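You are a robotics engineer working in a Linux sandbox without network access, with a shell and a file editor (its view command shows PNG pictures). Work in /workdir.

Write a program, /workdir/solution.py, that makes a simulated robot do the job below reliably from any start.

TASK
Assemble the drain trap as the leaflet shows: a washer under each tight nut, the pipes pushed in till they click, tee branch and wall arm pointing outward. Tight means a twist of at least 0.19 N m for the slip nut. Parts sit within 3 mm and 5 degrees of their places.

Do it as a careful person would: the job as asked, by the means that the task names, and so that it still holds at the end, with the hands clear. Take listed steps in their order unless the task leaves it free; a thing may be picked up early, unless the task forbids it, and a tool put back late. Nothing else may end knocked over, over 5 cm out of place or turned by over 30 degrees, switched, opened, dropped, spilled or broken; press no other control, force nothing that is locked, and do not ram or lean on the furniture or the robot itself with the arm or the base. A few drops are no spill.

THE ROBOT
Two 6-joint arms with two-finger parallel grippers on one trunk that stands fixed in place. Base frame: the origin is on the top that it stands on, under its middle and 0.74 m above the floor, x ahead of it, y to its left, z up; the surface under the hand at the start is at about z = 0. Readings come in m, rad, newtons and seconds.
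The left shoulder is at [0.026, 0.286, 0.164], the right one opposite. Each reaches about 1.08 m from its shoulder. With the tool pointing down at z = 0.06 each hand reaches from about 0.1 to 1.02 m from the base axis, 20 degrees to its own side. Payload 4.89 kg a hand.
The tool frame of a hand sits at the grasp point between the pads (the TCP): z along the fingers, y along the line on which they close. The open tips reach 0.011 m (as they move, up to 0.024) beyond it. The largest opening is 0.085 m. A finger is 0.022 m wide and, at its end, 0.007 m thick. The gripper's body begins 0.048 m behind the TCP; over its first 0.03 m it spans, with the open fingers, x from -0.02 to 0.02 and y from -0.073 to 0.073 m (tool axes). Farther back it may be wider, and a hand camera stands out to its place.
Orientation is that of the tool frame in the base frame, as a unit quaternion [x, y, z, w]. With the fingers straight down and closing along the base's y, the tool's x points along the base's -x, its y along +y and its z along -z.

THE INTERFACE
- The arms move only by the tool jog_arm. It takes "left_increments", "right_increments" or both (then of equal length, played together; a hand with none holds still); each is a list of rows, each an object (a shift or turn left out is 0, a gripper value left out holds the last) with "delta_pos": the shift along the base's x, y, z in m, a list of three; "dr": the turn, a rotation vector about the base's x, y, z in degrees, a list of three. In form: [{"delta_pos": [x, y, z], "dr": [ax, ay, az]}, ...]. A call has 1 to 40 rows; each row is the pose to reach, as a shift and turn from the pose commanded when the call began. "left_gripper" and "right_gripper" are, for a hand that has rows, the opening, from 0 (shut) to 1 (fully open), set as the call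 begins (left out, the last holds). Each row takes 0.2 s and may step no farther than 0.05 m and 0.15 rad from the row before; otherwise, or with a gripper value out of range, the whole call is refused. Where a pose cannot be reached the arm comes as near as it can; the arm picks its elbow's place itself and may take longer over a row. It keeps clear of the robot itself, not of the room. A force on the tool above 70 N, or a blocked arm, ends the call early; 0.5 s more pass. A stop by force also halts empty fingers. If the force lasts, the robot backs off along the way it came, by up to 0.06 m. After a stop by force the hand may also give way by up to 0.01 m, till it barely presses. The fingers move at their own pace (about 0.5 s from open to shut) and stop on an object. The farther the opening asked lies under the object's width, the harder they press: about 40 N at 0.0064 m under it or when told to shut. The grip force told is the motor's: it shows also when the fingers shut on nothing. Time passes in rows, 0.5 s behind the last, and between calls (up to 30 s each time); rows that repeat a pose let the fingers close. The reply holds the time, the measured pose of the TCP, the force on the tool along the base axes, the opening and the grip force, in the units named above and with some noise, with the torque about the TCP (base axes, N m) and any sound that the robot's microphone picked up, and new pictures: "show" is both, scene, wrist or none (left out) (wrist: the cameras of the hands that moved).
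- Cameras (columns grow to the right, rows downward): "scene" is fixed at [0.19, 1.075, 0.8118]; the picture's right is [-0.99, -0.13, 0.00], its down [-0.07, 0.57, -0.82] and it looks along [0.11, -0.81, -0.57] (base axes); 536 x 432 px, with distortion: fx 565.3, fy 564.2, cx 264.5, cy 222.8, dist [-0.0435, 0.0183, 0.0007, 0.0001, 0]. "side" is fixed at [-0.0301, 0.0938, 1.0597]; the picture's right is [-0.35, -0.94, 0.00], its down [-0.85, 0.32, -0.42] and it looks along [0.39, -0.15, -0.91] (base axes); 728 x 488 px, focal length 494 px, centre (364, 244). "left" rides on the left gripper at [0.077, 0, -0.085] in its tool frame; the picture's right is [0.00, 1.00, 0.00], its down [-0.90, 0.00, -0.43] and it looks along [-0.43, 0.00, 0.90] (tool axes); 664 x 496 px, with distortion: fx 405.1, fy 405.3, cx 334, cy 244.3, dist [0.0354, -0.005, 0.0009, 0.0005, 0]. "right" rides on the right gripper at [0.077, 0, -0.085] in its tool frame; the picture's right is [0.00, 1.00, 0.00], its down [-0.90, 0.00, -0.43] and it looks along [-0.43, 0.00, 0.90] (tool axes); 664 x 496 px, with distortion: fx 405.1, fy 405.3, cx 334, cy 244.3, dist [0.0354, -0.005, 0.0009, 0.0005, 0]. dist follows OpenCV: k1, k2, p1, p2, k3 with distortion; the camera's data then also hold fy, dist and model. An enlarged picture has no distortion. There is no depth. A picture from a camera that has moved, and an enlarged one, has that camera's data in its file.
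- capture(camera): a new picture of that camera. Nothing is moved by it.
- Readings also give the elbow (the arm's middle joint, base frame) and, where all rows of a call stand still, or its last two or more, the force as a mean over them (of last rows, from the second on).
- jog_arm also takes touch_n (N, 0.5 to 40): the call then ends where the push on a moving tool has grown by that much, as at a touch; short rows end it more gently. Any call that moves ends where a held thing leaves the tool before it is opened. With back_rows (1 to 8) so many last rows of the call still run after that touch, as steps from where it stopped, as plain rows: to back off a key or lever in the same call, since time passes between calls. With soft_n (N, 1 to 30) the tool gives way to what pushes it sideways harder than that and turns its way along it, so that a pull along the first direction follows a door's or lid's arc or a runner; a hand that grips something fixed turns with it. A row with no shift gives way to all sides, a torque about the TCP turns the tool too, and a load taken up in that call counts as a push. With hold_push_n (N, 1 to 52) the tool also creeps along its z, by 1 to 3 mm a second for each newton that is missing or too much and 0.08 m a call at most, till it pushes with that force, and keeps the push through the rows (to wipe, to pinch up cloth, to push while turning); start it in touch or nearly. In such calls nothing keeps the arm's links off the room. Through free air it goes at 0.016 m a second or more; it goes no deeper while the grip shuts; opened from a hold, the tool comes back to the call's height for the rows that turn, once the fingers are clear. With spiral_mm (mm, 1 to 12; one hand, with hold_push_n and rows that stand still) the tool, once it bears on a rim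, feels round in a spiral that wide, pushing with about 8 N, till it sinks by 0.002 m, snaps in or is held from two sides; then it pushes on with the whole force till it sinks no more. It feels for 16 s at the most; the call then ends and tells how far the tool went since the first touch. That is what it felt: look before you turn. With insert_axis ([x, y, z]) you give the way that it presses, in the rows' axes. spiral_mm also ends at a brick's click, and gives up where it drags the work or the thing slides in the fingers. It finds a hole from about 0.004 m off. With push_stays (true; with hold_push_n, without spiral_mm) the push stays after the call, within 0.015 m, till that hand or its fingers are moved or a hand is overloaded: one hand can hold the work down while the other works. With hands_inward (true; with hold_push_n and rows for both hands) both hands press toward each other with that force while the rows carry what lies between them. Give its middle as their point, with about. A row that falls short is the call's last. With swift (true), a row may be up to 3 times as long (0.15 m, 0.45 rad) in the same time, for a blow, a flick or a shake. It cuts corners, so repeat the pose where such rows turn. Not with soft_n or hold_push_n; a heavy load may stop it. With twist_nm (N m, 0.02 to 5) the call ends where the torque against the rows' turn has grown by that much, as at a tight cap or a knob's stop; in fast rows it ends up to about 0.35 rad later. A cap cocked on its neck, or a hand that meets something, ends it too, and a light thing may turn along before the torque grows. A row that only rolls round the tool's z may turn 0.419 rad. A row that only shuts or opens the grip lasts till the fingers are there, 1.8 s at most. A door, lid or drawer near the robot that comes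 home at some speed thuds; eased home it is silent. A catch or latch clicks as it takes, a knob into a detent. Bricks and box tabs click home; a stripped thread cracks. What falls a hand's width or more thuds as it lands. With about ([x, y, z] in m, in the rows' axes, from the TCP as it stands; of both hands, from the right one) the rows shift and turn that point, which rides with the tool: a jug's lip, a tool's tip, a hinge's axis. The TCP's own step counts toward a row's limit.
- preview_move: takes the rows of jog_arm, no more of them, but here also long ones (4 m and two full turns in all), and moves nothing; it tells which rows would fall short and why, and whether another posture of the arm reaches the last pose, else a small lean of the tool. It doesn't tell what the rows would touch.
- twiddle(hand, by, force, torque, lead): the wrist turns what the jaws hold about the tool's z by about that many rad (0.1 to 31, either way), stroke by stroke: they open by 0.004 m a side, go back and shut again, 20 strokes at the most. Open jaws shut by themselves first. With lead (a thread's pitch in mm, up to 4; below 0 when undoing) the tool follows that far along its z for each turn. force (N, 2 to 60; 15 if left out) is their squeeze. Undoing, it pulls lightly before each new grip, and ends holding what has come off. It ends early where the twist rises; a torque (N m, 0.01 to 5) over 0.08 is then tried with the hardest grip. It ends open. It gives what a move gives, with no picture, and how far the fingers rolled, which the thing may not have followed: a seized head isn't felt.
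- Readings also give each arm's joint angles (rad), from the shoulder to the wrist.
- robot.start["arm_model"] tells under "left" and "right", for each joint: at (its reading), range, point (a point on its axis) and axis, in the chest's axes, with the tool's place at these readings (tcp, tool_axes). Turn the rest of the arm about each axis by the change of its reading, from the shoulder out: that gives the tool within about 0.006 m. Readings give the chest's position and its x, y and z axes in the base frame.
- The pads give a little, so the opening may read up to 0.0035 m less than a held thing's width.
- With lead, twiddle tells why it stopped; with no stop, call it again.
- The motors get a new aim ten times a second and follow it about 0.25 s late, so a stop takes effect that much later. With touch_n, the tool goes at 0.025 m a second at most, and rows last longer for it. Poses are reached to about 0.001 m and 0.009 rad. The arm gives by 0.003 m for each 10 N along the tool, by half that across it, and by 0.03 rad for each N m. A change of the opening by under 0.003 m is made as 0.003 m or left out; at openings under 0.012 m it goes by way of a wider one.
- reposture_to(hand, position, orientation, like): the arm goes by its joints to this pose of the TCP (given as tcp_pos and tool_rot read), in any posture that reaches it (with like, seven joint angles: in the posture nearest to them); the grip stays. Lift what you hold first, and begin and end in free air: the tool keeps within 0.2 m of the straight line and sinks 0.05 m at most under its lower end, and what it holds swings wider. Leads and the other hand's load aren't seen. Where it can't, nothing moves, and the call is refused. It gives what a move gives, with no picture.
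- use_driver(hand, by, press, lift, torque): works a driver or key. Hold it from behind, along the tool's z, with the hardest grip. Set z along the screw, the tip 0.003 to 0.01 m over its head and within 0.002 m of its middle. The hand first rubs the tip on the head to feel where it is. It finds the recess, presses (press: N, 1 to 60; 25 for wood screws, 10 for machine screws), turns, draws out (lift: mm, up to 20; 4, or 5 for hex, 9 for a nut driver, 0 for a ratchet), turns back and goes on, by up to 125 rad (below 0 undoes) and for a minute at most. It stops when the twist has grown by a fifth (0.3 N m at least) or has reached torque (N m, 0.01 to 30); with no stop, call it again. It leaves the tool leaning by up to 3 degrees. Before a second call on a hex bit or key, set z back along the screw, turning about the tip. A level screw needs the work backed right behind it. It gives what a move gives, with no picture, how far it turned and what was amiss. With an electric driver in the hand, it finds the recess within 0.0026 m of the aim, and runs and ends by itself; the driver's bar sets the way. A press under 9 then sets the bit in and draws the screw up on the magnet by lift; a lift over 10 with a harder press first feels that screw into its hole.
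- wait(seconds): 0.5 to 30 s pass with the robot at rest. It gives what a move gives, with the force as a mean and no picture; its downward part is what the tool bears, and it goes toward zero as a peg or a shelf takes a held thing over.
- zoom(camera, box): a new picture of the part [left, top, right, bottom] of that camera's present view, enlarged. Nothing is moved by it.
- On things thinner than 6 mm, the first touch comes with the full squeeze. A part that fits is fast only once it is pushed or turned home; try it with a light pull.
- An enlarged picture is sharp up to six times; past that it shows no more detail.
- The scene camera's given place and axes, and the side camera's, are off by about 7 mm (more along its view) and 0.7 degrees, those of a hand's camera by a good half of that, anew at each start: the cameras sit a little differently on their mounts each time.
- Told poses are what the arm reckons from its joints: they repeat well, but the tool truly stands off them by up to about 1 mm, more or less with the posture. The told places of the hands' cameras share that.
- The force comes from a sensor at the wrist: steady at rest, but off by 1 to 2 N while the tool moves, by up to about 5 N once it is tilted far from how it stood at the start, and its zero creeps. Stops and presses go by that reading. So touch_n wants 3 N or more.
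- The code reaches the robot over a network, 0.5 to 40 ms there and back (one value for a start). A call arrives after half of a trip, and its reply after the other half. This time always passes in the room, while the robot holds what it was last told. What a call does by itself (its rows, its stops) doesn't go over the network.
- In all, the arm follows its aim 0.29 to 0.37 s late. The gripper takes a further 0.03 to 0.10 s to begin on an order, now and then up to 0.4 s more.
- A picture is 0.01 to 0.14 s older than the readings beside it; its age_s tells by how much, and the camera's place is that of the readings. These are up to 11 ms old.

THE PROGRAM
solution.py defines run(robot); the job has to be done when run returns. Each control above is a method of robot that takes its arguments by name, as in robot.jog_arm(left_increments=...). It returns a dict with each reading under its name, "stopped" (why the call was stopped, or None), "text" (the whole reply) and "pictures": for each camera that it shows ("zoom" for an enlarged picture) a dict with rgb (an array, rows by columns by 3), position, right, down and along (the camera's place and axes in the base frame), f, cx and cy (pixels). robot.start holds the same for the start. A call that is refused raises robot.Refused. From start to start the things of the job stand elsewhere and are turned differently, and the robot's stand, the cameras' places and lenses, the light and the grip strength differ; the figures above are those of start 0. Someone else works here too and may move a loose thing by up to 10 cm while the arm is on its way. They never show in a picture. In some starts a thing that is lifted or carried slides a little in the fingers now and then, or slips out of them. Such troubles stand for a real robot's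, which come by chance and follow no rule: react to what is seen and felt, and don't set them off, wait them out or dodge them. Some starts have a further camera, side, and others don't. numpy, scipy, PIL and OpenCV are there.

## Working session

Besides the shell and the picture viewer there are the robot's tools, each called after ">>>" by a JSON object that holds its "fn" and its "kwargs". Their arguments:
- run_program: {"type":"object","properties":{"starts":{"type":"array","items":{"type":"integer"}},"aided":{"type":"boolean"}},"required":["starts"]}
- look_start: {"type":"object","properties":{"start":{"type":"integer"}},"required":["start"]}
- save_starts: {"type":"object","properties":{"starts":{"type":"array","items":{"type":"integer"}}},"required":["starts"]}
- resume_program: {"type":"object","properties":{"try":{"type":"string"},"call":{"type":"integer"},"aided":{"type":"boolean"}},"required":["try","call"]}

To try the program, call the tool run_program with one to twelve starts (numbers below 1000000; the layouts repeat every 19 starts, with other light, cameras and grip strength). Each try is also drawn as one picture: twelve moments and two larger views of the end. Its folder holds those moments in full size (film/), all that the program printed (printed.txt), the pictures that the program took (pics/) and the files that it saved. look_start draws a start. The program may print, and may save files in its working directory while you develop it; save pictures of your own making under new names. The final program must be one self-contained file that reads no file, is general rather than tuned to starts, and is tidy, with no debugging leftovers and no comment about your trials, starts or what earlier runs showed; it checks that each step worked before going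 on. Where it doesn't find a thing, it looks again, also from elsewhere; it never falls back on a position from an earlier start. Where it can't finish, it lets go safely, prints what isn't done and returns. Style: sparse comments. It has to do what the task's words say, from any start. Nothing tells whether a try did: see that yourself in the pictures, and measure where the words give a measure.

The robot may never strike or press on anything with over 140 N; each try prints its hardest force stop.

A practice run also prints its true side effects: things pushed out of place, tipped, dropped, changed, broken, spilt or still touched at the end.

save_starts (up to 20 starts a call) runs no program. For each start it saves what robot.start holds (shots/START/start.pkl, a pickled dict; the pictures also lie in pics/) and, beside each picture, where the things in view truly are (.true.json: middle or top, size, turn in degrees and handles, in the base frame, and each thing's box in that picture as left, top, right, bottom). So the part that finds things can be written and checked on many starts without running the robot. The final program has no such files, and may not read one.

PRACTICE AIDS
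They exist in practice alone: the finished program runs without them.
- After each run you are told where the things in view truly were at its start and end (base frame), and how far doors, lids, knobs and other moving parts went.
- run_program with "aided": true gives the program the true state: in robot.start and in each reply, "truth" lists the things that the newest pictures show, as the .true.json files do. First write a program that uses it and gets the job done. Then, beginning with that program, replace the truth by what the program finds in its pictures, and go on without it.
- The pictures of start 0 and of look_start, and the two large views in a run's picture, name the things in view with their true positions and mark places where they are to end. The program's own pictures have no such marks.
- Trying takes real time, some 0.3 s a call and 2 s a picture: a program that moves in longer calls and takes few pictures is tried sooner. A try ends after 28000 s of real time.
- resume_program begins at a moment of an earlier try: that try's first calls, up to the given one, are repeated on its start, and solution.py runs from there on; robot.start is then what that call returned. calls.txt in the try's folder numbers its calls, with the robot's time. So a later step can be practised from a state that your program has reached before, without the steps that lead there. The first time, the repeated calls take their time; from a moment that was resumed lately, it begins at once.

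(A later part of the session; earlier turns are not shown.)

View /workdir/m1.png

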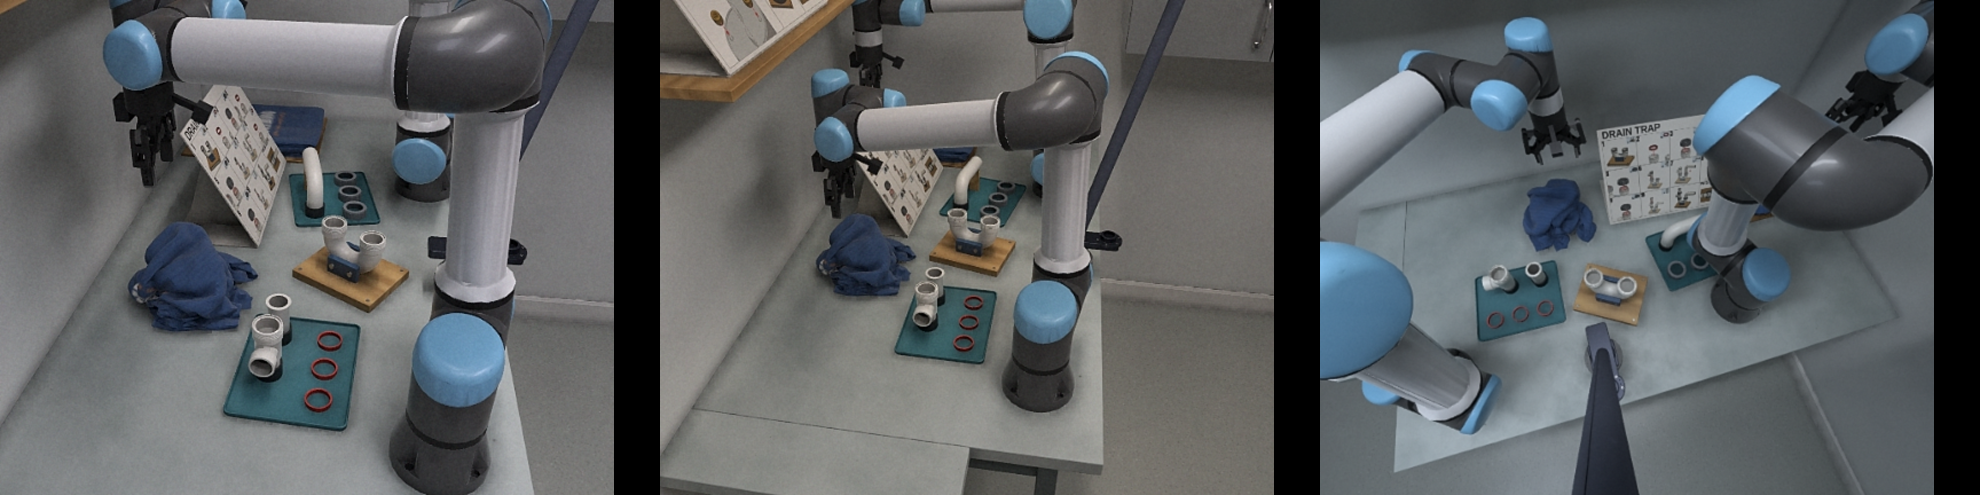

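```bash
cd /workdir && ls && ls src && cat mk.sh && cat src/a_core.py src/b_arm.py
```

```text
base.py
c_fit_old.py
cal0.npy
cal1.npy
cal12.npy
cal4.npy
cal9.npy
e1.py
e10.py
e11.py
e12.py
e13.py
e14.py
e15.py
e2.py
e3.py
e4.py
e5.py
e6.py
e7.py
e8.py
e9.py
jbase.py
kin.py
last.sh
lay.py
m1.png
m2.png
m3.png
mk.sh
mont.py
pics
runs
shots
solution.py
src
start0
t1.py
t2.py
t3.py
t4.py
t5.py
tools.py
a_core.py
b_arm.py
c_fit.py
d_shapes.py
e_find.py
cat src/a_core.py src/b_arm.py c_fit_old.py jbase.py $1 > solution.py
import numpy as np
import cv2
from scipy.spatial.transform import Rotation as Rot

MM = 0.001
UP = np.array([0.0, 0.0, 1.0])
DOWN = np.diag([-1.0, 1.0, -1.0])
CAM_AT = np.array([0.077, 0.0, -0.085])
CAM_TILT = np.radians(25.4)
CAM_AXES = np.array([[0, 1, 0], [-np.cos(CAM_TILT), 0, -np.sin(CAM_TILT)], [-np.sin(CAM_TILT), 0, np.cos(CAM_TILT)]]).T
FULL_OPEN = 0.085
BENCH_X, BENCH_Y = (0.05, 0.52), (-0.62, 0.58)


def rot(v):
    return cv2.Rodrigues(np.asarray(v, float))[0]


def rz(deg):
    return rot([0, 0, np.radians(deg)])


def heading(deg):
    return rz(deg)[:, 0]


def bearing(v):
    return float(np.degrees(np.arctan2(v[1], v[0])))


def wrap(deg):
    return (deg + 180.0) % 360.0 - 180.0


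def unit(v):
    return v / np.linalg.norm(v)


def vec(x, y, z):
    return np.array([x, y, z], float)


def flat(v):
    return float(np.hypot(v[0], v[1]))


def tip_reach(width):
    """How far the fingertips stand beyond the TCP at this opening."""
    return float(np.interp(width, [0.02, 0.038, 0.044, 0.052, 0.07, 0.085], [0.0243, 0.0232, 0.0222, 0.0208, 0.0165, 0.011]))


class Pose:
    """A tool pose: pointing down, turned by yaw (degrees, unwrapped), then leant about the base's x and y (degrees)."""

    def __init__(self, p, yaw=0.0, lean=(0.0, 0.0)):
        self.p = np.array(p, float)
        self.yaw = float(yaw)
        self.lean = np.array(lean, float)
        self.R = rot(np.radians([*self.lean, 0.0])) @ rz(self.yaw) @ DOWN

    @staticmethod
    def of(p, R, near_yaw):
        axis = np.cross(-UP, R[:, 2])
        size = np.linalg.norm(axis)
        lean = axis * (np.arctan2(size, -R[2, 2]) / size if size > 1e-9 else 1.0)
        yaw = bearing((rot(-lean) @ R @ DOWN)[:, 0])
        return Pose(p, near_yaw + wrap(yaw - near_yaw), np.degrees(lean[:2]))

    def moved(self, d):
        return Pose(self.p + d, self.yaw, self.lean)

    def at(self, z):
        return Pose([self.p[0], self.p[1], z], self.yaw, self.lean)

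    def toward(self, other, t):
        return Pose(self.p + t * (other.p - self.p), self.yaw + t * (other.yaw - self.yaw),
                    self.lean + t * (other.lean - self.lean))

    def turn_to(self, other):
        return np.radians(abs(other.yaw - self.yaw) + np.linalg.norm(other.lean - self.lean))

    def world(self, local):
        return self.p + np.asarray(local) @ self.R.T

    def local(self, world):
        return (np.asarray(world) - self.p) @ self.R


def looking_at(target, yaw, dist, pitch=25.0):
    """The tool pose that has the target in the middle of the hand's picture; at pitch 25 the view is straight down."""
    pose = Pose(target, yaw, pitch * rz(yaw)[:2, 1])
    return pose.moved(-pose.R @ (CAM_AT + dist * CAM_AXES[:, 2]))


class Picture:
    def __init__(self, data, mount, fingers):
        self.fingers = fingers
        self.rgb = np.asarray(data['rgb'])
        self.h, self.w = self.rgb.shape[:2]
        self.f = np.array([data['f'], data.get('fy', data['f'])], float)
        self.c = np.array([data['cx'], data['cy']], float)
        self.dist = np.array(data['dist'], float) if 'dist' in data else None
        self.told_p = np.array(data['position'], float)
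        u, _, vt = np.linalg.svd(np.array([data['right'], data['down'], data['along']], float).T)
        self.told_R = u @ vt
        self.correct(mount)
        self.channels = None

    def correct(self, mount):
        self.p = self.told_p + self.told_R @ mount[:3]
        self.R = self.told_R @ rot(mount[3:])

    def project(self, points):
        d = (np.asarray(points) - self.p) @ self.R
        n = d[..., :2] / np.maximum(d[..., 2:], 1e-3)
        if self.dist is not None:
            k1, k2, p1, p2, k3 = self.dist
            x, y = np.clip(n[..., 0], -1.6, 1.6), np.clip(n[..., 1], -1.6, 1.6)
            r2 = x * x + y * y
            k = 1 + r2 * (k1 + r2 * (k2 + r2 * k3))
            n = np.stack([x * k + 2 * p1 * x * y + p2 * (r2 + 2 * x * x),
                          y * k + p1 * (r2 + 2 * y * y) + 2 * p2 * x * y], -1)
        return n * self.f + self.c

    def scale(self, point):
        return self.f[0] / max((np.asarray(point) - self.p) @ self.R[:, 2], 1e-3)

    def inside(self, uv, margin=2):
        return ((uv[..., 0] >= margin) & (uv[..., 0] < self.w - margin)
                & (uv[..., 1] >= margin) & (uv[..., 1] < self.h - margin))


class Arm:
    def __init__(self, job, name):
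        self.job, self.robot, self.name = job, job.robot, name
        self.side = 1.0 if name == 'left' else -1.0
        self.mount = np.zeros(6)
        self.lens = self.robot.start['pictures'][name]
        model = self.robot.start['arm_model'][name]
        self.base = np.array(model['point'][0]) * [1, 1, 0]
        self.pose = Pose(self.robot.start[name + '_tcp_pos'])
        self.read(self.robot.start)

    def read(self, reply):
        n = self.name
        self.reply = reply
        self.pose = Pose.of(reply[n + '_tcp_pos'], Rot.from_quat(reply[n + '_tool_rot']).as_matrix(), 0.0)
        self.joints = np.array(reply[n + '_joint angles'])
        by_joints = self.side * np.degrees(self.joints[6] - self.joints[0])
        self.pose = Pose(self.pose.p, by_joints + wrap(self.pose.yaw - by_joints), self.pose.lean)
        self.force = np.array(reply[n + '_wrist_force'])
        self.torque = np.array(reply[n + '_torque'])
        self.width = reply[n + '_grip_width']
        self.squeeze = reply[n + '_gripper_force']
        return reply

    def row(self, pose):
        turn = Rot.from_matrix(pose.R @ self.pose.R.T).as_rotvec(degrees=True)
        return {'delta_pos': [float(v) for v in pose.p - self.pose.p], 'dr': [float(v) for v in turn]}

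    def jog(self, poses, opening=None, **options):
        options[self.name + '_increments'] = [self.row(p) for p in poses]
        if opening is not None:
            options[self.name + '_gripper'] = float(np.clip(opening / FULL_OPEN, 0, 1))
        return self.read(self.robot.jog_arm(**options))

    def steps(self, way, step, turn=0.12):
        poses, last = [], self.pose
        for pose in way:
            n = int(np.ceil(max(np.linalg.norm(pose.p - last.p) / step, last.turn_to(pose) / turn, 1e-3)))
            poses += [last.toward(pose, (i + 1) / n) for i in range(n)]
            last = pose
        return poses

    def move(self, *way, step=0.04, opening=None, rest=0, **options):
        poses = self.steps(way, step)
        poses += poses[-1:] * rest
        for i in range(0, len(poses), 40):
            reply = self.jog(poses[i:i + 40], opening, **options)
            if reply['stopped']:
                return False
        return np.linalg.norm(self.pose.p - way[-1].p) < 0.004 and self.pose.turn_to(way[-1]) < 0.04

    def can(self, *way):
        poses = self.steps(way, 1.0, 1.5)
        text = self.robot.preview_move(**{self.name + '_increments': [self.row(p) for p in poses]})['text']
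        self.why = text
        return 'fall short' not in text

    def picture(self):
        return Picture(self.robot.capture(camera=self.name)['pictures'][self.name], self.mount)

    def view(self):
        """The hand camera as it stands now, without a picture."""
        R = self.pose.R @ CAM_AXES
        return Picture(dict(self.lens, position=self.pose.world(CAM_AT), right=R[:, 0], down=R[:, 1], along=R[:, 2]),
                       self.mount)

    def zoom(self, centre, radius):
        view = self.view()
        uv = view.project(centre)
        half = np.clip(1.1 * radius * view.scale(centre), view.h / 12, view.h / 2) * np.array([view.w / view.h, 1.0])
        uv = np.clip(uv, half, [view.w, view.h] - half)
        box = [int(round(v)) for v in (*(uv - half), *(uv + half))]
        return Picture(self.robot.zoom(camera=self.name, box=box)['pictures']['zoom'], self.mount)

    def rep(self, tag=''):
        r = self.reply
        extra = {k: v for k, v in r.items() if not k.startswith(('left_', 'right_', 'chest')) and k not in ('text', 'truth', 'pictures', 'clock') and v is not None and 'joints allow' not in k and not k.startswith(('stopped in','arm_model'))}
        if 'stopped' in extra: extra['stopped'] = extra['stopped'][:90]
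        print(tag, self.name[0], 't%.1f' % r['clock'], (self.pose.p * 1000).round(1), 'yaw %.1f' % self.pose.yaw, self.pose.lean.round(1), 'F', self.force, 'T', self.torque, 'w %.1f' % (self.width * 1000), 'g', self.squeeze, extra)
```

```bash
cd /workdir && cat src/c_fit.py src/d_shapes.py
```

```text
def sample(image, uv):
    uv = np.asarray(uv, np.float32)
    rows = uv.reshape(-1, uv.shape[-2], 2)
    out = cv2.remap(image, rows[..., 0].copy(), rows[..., 1].copy(), cv2.INTER_LINEAR, borderMode=cv2.BORDER_REPLICATE)
    return out.reshape(uv.shape[:-1] + image.shape[2:])


def channels(pic):
    """Logarithm of brightness, redness and yellowness; shade changes only the first."""
    if pic.channels is None:
        rgb = cv2.GaussianBlur(pic.rgb.astype(np.float32), (0, 0), 1.0)
        r, g, b = (np.log(rgb[..., i] + 12.0) for i in range(3))
        pic.channels = np.dstack([np.log(rgb.mean(2) + 12.0), r - g, g - b])
    return pic.channels


def strength(change, polarity):
    """How well a change of the channels fits an edge; a polarity of zeros takes any change."""
    polarity = polarity.reshape(polarity.shape[:1] + (1,) * (change.ndim - 2) + (3,))
    return np.where(polarity.any(-1), np.sum(change * polarity, -1), np.linalg.norm(change, axis=-1) - 0.01)


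def frame_of(axis):
    axis = unit(np.asarray(axis, float))
    side = unit(np.cross([0.0, 1.0, 0.0] if abs(axis[1]) < 0.9 else [1.0, 0.0, 0.0], axis))
    return np.stack([side, np.cross(axis, side), axis], 1)


ANY, LIGHTER, REDDER, WARMER = np.zeros(3), vec(1, 0, 0), vec(0, 1, 0), vec(0, 0.7, 0.7)
RAY = np.concatenate([np.arange(1.2, 12, 1.2), np.arange(12, 170, 2.8)]) * MM


class Shape:
    """Edges and bulk of a thing in its own frame, given in mm. A polarity is the change of colour going outward."""

    def __init__(self):
        self.blocks, self.tubes = [], []

    def add(self, points, tangents, out, radius, polarity, outline=0):
        n = len(points)
        self.blocks.append((points * MM, tangents, out, np.full(n, radius * MM), np.tile(polarity, (n, 1)),
                            np.full(n, outline), np.full(n, len(self.blocks))))
        (self.points, self.tangents, self.out, self.radius, self.polarity, self.outline,
         self.block) = map(np.concatenate, zip(*self.blocks))
        self.size = float(np.linalg.norm(self.points, axis=1).max())
        return self

    def rim(self, radius, height, polarity=ANY, outline=0, origin=(0, 0, 0), axis=UP, n=60):
        """With outline +1 or -1, only the arc counts whose outward side faces toward or away from the camera."""
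        F = frame_of(axis)
        a = (np.arange(n)[:, None] + 0.5) * 2 * np.pi / n
        out = np.cos(a) * F[:, 0] + np.sin(a) * F[:, 1]
        return self.add(origin + height * F[:, 2] + radius * out, np.cross(F[:, 2], out), out, 0, polarity, outline)

    def flanks(self, line, radius):
        """The two outlines of a pipe that runs along the line."""
        tangents = np.gradient(line, axis=0)
        tangents /= np.linalg.norm(tangents, axis=1, keepdims=True)
        for sign in (1, -1):
            self.add(line, sign * tangents, tangents, radius, ANY)
        return self

    def line(self, start, end, out, polarity, outline, n=16):
        points = np.linspace(start, end, 2 * n + 1)[1::2]
        along = unit(np.subtract(end, start))
        return self.add(points, np.tile(along, (n, 1)), np.tile(out, (n, 1)), 0, polarity, outline)

    def bulk(self, inner, outer, start, end):
        start, end = np.array(start) * MM, np.array(end) * MM
        self.tubes.append((start, unit(end - start), np.linalg.norm(end - start), inner * MM, outer * MM))
        return self

    def pipe(self, radius, start, end, n=16):
        return self.flanks(np.linspace(start, end, 2 * n + 1)[1::2], radius).bulk(0, radius, start, end)


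class Thing:
    def __init__(self, shape, p, R=np.eye(3)):
        self.shape, self.p, self.R = shape, np.array(p, float), R

    @property
    def axis(self):
        return self.R[:, 2]

    @property
    def yaw(self):
        return bearing(self.R[:, 0])

    @property
    def tilt(self):
        return float(np.degrees(np.arccos(np.clip(self.R[2, 2], -1, 1))))

    def world(self, local):
        return self.p + np.asarray(local) @ self.R.T

    def changed(self, x):
        return Thing(self.shape, self.p + x[:3], rot(x[3:]) @ self.R)

    def edges(self, eye):
        s = self.shape
        points, tangents, out = self.world(s.points), s.tangents @ self.R.T, s.out @ self.R.T
        round_ = s.radius > 0
        if round_.any():
            t, r = tangents[round_], s.radius[round_, None]
            to = eye - points[round_]
            to -= t * np.sum(to * t, 1, keepdims=True)
            far = np.maximum(np.linalg.norm(to, axis=1, keepdims=True), 1.01 * r)
            out[round_] = to * r / far ** 2 + np.cross(t, to / far) * np.sqrt(1 - (r / far) ** 2)
            points[round_] += r * out[round_]
        return points, tangents, out

    def hides(self, eye, points):
        to = eye - points
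        rays = points[:, None] + RAY[:, None] * (to / np.linalg.norm(to, axis=1, keepdims=True))[:, None]
        local = (rays - self.p) @ self.R
        hidden = np.zeros(len(points), bool)
        for start, axis, length, inner, outer in self.shape.tubes:
            h = (local - start) @ axis
            r2 = np.sum((local - start) ** 2, -1) - h * h
            hidden |= ((h > 0) & (h < length) & (r2 >= inner * (inner + 0.8 * MM)) & (r2 < (outer - 0.4 * MM) ** 2)).any(1)
        return hidden


class Fingers:
    def __init__(self, pose, width):
        self.pose, self.width = pose, width

    def hides(self, eye, points):
        eye, points = self.pose.local(eye), self.pose.local(points)
        way = np.where(np.abs(points - eye) < 1e-9, 1e-9, points - eye)
        tip, y = tip_reach(self.width) + 1.5 * MM, self.width / 2 - 1.5 * MM
        hidden = np.zeros(len(points), bool)
        for low, high in (((-0.0125, y, -0.06), (0.0125, y + 0.011, tip)),
                          ((-0.0125, y, -0.06), (0.0125, y + 0.022, tip - 0.018)),
                          ((-0.02, y - 0.005, -0.08), (0.02, y + 0.036, tip - 0.045))):
            for side in ([1, 1, 1], [1, -1, 1]):
                a, b = (np.multiply(low, side) - eye) / way, (np.multiply(high, side) - eye) / way
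                enter, leave = np.minimum(a, b).max(1), np.maximum(a, b).min(1)
                hidden |= (enter < leave) & (enter < 1)
        return hidden


class Sight:
    """The edges of a thing as one picture shows them."""

    def __init__(self, pic, thing, others=()):
        self.pic, self.thing = pic, thing
        points, tangents, out = thing.edges(pic.p)
        use = thing.shape.outline * np.sum((pic.p - points) * out, 1) >= 0
        for body in (thing, *others):
            use &= ~body.hides(pic.p, points)
        self.due = int(use.sum())
        self.use = use & pic.inside(pic.project(points), 4) & ~pic.fingers.hides(pic.p, points)
        self.points, self.polarity = points[self.use], thing.shape.polarity[self.use]
        self.uv = pic.project(self.points)
        self.along = pic.project(self.points + 1e-4 * tangents[self.use]) - self.uv
        self.along /= np.linalg.norm(self.along, axis=1, keepdims=True) + 1e-12
        normal = self.along[:, ::-1] * [1, -1]
        self.normal = normal * np.sign(np.sum(normal * (pic.project(self.points + 1e-4 * out[self.use]) - self.uv), 1))[:, None]
        self.scale = pic.scale(thing.p)

    def scores(self, shifts, blur):
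        """How well the edges match under each of the small shifts (m)."""
        if not len(self.uv):
            return np.zeros(len(shifts))
        image = channels(self.pic)
        gap = max(1.0, blur * self.scale)
        if gap > 1.5:
            image = cv2.GaussianBlur(image, (0, 0), 0.7 * gap)
        J = np.stack([self.pic.project(self.points + d) - self.uv for d in np.eye(3) * MM], 1) / MM
        uv = self.uv[:, None] + np.einsum('sk,nkj->nsj', shifts, J)
        change = sample(image, uv + gap * self.normal[:, None]) - sample(image, uv - gap * self.normal[:, None])
        value = strength(change, self.polarity)
        return np.mean(np.sign(value) * np.sqrt(np.minimum(np.abs(value), 0.2)) * self.pic.inside(uv), 0)

    def match(self, reach):
        """Finds, for each point, the best edge in the picture within reach (m)."""
        self.found, self.weight = self.uv, np.zeros(len(self.uv))
        if not len(self.uv):
            return self
        span = max(2.0, reach * self.scale)
        s = np.arange(-np.ceil(span) - 1.5, np.ceil(span) + 1.6, 0.5)
        lines = self.uv[:, None] + s[None, :, None] * self.normal[:, None]
        profile = np.mean([sample(channels(self.pic), lines + t * self.along[:, None]) for t in (-3, -1.5, 0, 1.5, 3)], 0)
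        slope = strength(profile[:, 4:] - profile[:, :-4], self.polarity)
        s = s[2:-2]
        peak = (slope[:, 1:-1] >= slope[:, :-2]) & (slope[:, 1:-1] > slope[:, 2:])
        merit = np.where(peak, np.sqrt(np.clip(slope[:, 1:-1], 0, 0.25)), 0) * np.exp(-0.5 * (s[1:-1] / span) ** 2)
        i, k = np.arange(len(merit)), merit.argmax(1) + 1
        a, b, c = slope[i, k - 1], slope[i, k], slope[i, k + 1]
        offset = s[k] + 0.25 * (a - c) / np.minimum(a - 2 * b + c, -1e-9)
        self.found = self.uv + np.clip(offset, -span, span)[:, None] * self.normal
        self.weight = np.clip((b - 0.012) / 0.06, 0, 1) * (merit.max(1) > 0)
        return self

    def misses(self, thing):
        uv = self.pic.project(thing.edges(self.pic.p)[0][self.use])
        return np.sum((uv - self.found) * self.normal, 1) / self.scale


class Fit:
    """Fits the n numbers of model(x), which yields (picture, thing, things in the way), to the edges in the pictures.
    The numbers are scaled so that 1 is a likely size."""

    def __init__(self, model, n, reaches=(1.2, 0.8, 0.5, 0.4, 0.4), x=None):
        x = np.zeros(n) if x is None else np.array(x, float)
        for reach in np.array(reaches) * MM:
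            sights = [Sight(*seen).match(reach) for seen in model(x)]
            weight = np.concatenate([s.weight for s in sights])

            def misses(v):
                return np.concatenate([s.misses(seen[1]) for s, seen in zip(sights, model(v))])

            r0 = misses(x)
            J = np.stack([(misses(x + d) - r0) / 1e-3 for d in np.eye(n) * 1e-3], 1)
            step = np.zeros(n)
            for soft in max(reach, 1.5 / min(s.scale for s in sights)) * np.array([1, 0.5, 0.3, 0.25, 0.25]):
                w = weight / (1 + ((r0 + J @ step) / soft) ** 2) ** 2 / (0.5 * MM) ** 2
                step = -np.linalg.solve(J.T @ (w[:, None] * J) + np.eye(n), J.T @ (w * r0) + x)
            x = x + step
        self.x, self.sights = x, sights
        self.miss = misses(x)
        limit = np.concatenate([np.full(len(s.uv), max(0.25 * MM, 0.7 / s.scale)) for s in sights])
        self.good = (weight > 0.1) & (np.abs(self.miss) < limit)
        self.share = self.good.sum() / max(len(weight), 0.6 * sum(s.due for s in sights), 1)


def locate(pics, thing, others=(), span=(6, 6, 0), turn=(0, 0, 0), axes=np.eye(3)):
    """The thing, sought within span (mm) and turn (degrees) of where it is thought to be, and the share of its edges seen."""
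    span = np.array(span, float) * MM
    spread = np.concatenate([np.maximum(span, 0.02 * MM), np.radians(np.maximum(turn, 0.01))])
    start = thing
    for reach in (span, np.minimum(span, span.max() / 6)):
        step = max(reach.max() / 9, 0.25 * MM)
        grid = [np.arange(-(r // d), r // d + 1) * d for r, d in zip(reach, (step, step, max(2 * step, reach[2] / 2.01)))]
        shifts = np.stack(np.meshgrid(*grid), -1).reshape(-1, 3) @ axes.T
        best = sum(Sight(pic, start, others).scores(shifts, 0.6 * step) for pic in pics).argmax()
        start = Thing(thing.shape, start.p + shifts[best], thing.R)

    def placed(x):
        return thing.changed(((x * spread).reshape(2, 3) @ axes.T).ravel())

    first = np.concatenate([(start.p - thing.p) @ axes, np.zeros(3)]) / spread
    wide = (4.0, 2.0) if max(turn) > 2 and thing.shape.size > 0.04 else ()
    fit = Fit(lambda x: [(pic, placed(x), others) for pic in pics], 6, wide + (1.2, 0.8, 0.5, 0.4, 0.4), first)
    found = placed(fit.x)
    found.share, found.fit = fit.share, fit
    return found


def socket(shape, x=0, z=0):
    at = vec(x, 0, z)
    shape.rim(25.05, 0, origin=at).rim(22.8, 0, origin=at).rim(19.45, -2.7, LIGHTER, origin=at)
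    return shape.bulk(22.8, 25, at, at - 3 * UP).bulk(0, 25, at - 3.3 * UP, at - 23.5 * UP)


def washer(shape, x=0, z=0, shown=9):
    at = vec(x, 0, z)
    shape.rim(22.5, 0, -REDDER, -1, at).rim(19.4, -0.5, REDDER, 1, at).rim(19.8, -9, REDDER, -1, at)
    return shape.rim(22.1, -shown, -REDDER, 1, at).bulk(19.6, 22.3, at, at - 9 * UP)


def nut(shape, x=0, z=0):
    at = vec(x, 0, z)
    shape.rim(20.85, 0, origin=at).rim(19.8, -1, origin=at).rim(27.8, -0.3, origin=at).rim(27.8, -20, outline=1, origin=at, n=30)
    return shape.bulk(20.3, 27.5, at, at - 3.5 * UP).bulk(25.5, 27.8, at - UP, at - 20 * UP)


def spigot(shape, top, length, free):
    """The plain lower end of a pipe; unless free, it stands in a holder."""
    shape.pipe(19.1, (0, 0, top), (0, 0, -length + (0 if free else 36)), 12)
    return shape.rim(19.0, -length, outline=1, n=80) if free else shape


def tee(free):
    shape, at, x = socket(Shape()), vec(0, 0, -46.5), vec(1, 0, 0)
    shape.rim(25, -23.7, outline=1, n=30).pipe(22.55, (0, 0, -23.7), (0, 0, -66.5), 8).rim(22.55, -66.5, outline=1, n=30)
    shape.pipe(21.5, at + 32 * x, at + 52 * x).bulk(0, 19, at, at + 32 * x)
    return spigot(shape.rim(21.5, 32, origin=at, axis=x).rim(21.5, 52, origin=at, axis=x), -66.5, 110, free)


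def wall_arm(free):
    a = np.radians(np.linspace(0, 90, 21))[:, None]
    bend = 35 * np.hstack([1 - np.cos(a), 0 * a, np.sin(a) - 1])
    shape = Shape().flanks(bend, 19.1).pipe(19.1, (35, 0, 0), (135, 0, 0), 30).rim(19.1, 135, axis=vec(1, 0, 0))
    for i in range(0, 20, 4):
        shape.bulk(0, 19, bend[i], bend[i + 4])
    return spigot(shape, -35, 90, free)


def tailpiece(free):
    shape = Shape().rim(22.55, 0).rim(16.9, 0).bulk(0, 22.5, (0, 0, 0), (0, 0, -3))
    return spigot(shape, -3, 85, free)


def board(shape):
    for out, along, half, wide in ((vec(1, 0, 0), vec(0, 1, 0), 95, 75), (vec(0, 1, 0), vec(1, 0, 0), 75, 95)):
        for sign in (1, -1):
            for z, outline in ((-100, -1), (-118, 1)):
                middle = sign * half * out + z * UP
                shape.line(middle - 0.9 * wide * along, middle + 0.9 * wide * along, sign * out, -WARMER, outline)
    for x in (-46, 46):
        shape.bulk(0, 24, (x, 0, -23), (x, 0, -70))
    return shape.bulk(0, 34, (-46, 0, -70), (46, 0, -70))


class Kind:
    """A kind of part. Its frame has z up its axis and x along its branch; length runs from there to its lower end."""

    def __init__(self, name, shape, free_shape, length, width, bite, columns):
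        self.name, self.shape, self.free_shape = name, shape, free_shape
        self.length, self.width, self.bite = length * MM, width * MM, bite * MM
        self.columns = np.array(columns) * MM


WASHER = Kind('washer', washer(Shape()), washer(Shape()), 9, 44.2, 5.8, [(0, 22.5, 0)])
NUT = Kind('slip nut', nut(Shape()), nut(Shape()), 20, 56, 14, [(0, 29, 0)])
TEE = Kind('tee', tee(False), tee(True), 110, 49, 22, [(0, 25, 0), (36, 26, -25)])
WALL_ARM = Kind('wall arm', wall_arm(False), wall_arm(True), 90, 38.1, 38, [(x, 22, 19) for x in range(0, 126, 25)])
TAILPIECE = Kind('tailpiece', tailpiece(False), tailpiece(True), 85, 45, 22, [(0, 23, 0)])
SOCKET = socket(Shape())
SEALED = washer(Shape(), z=6, shown=6).rim(25.05, 0).bulk(0, 25, (0, 0, -3.3), (0, 0, -23.5))
BOARD = board(Shape())
BARE_TRAP = socket(socket(Shape(), -46), 46)
TRAY_FLOOR = 0.004
TRAP_TOP = 0.118
```

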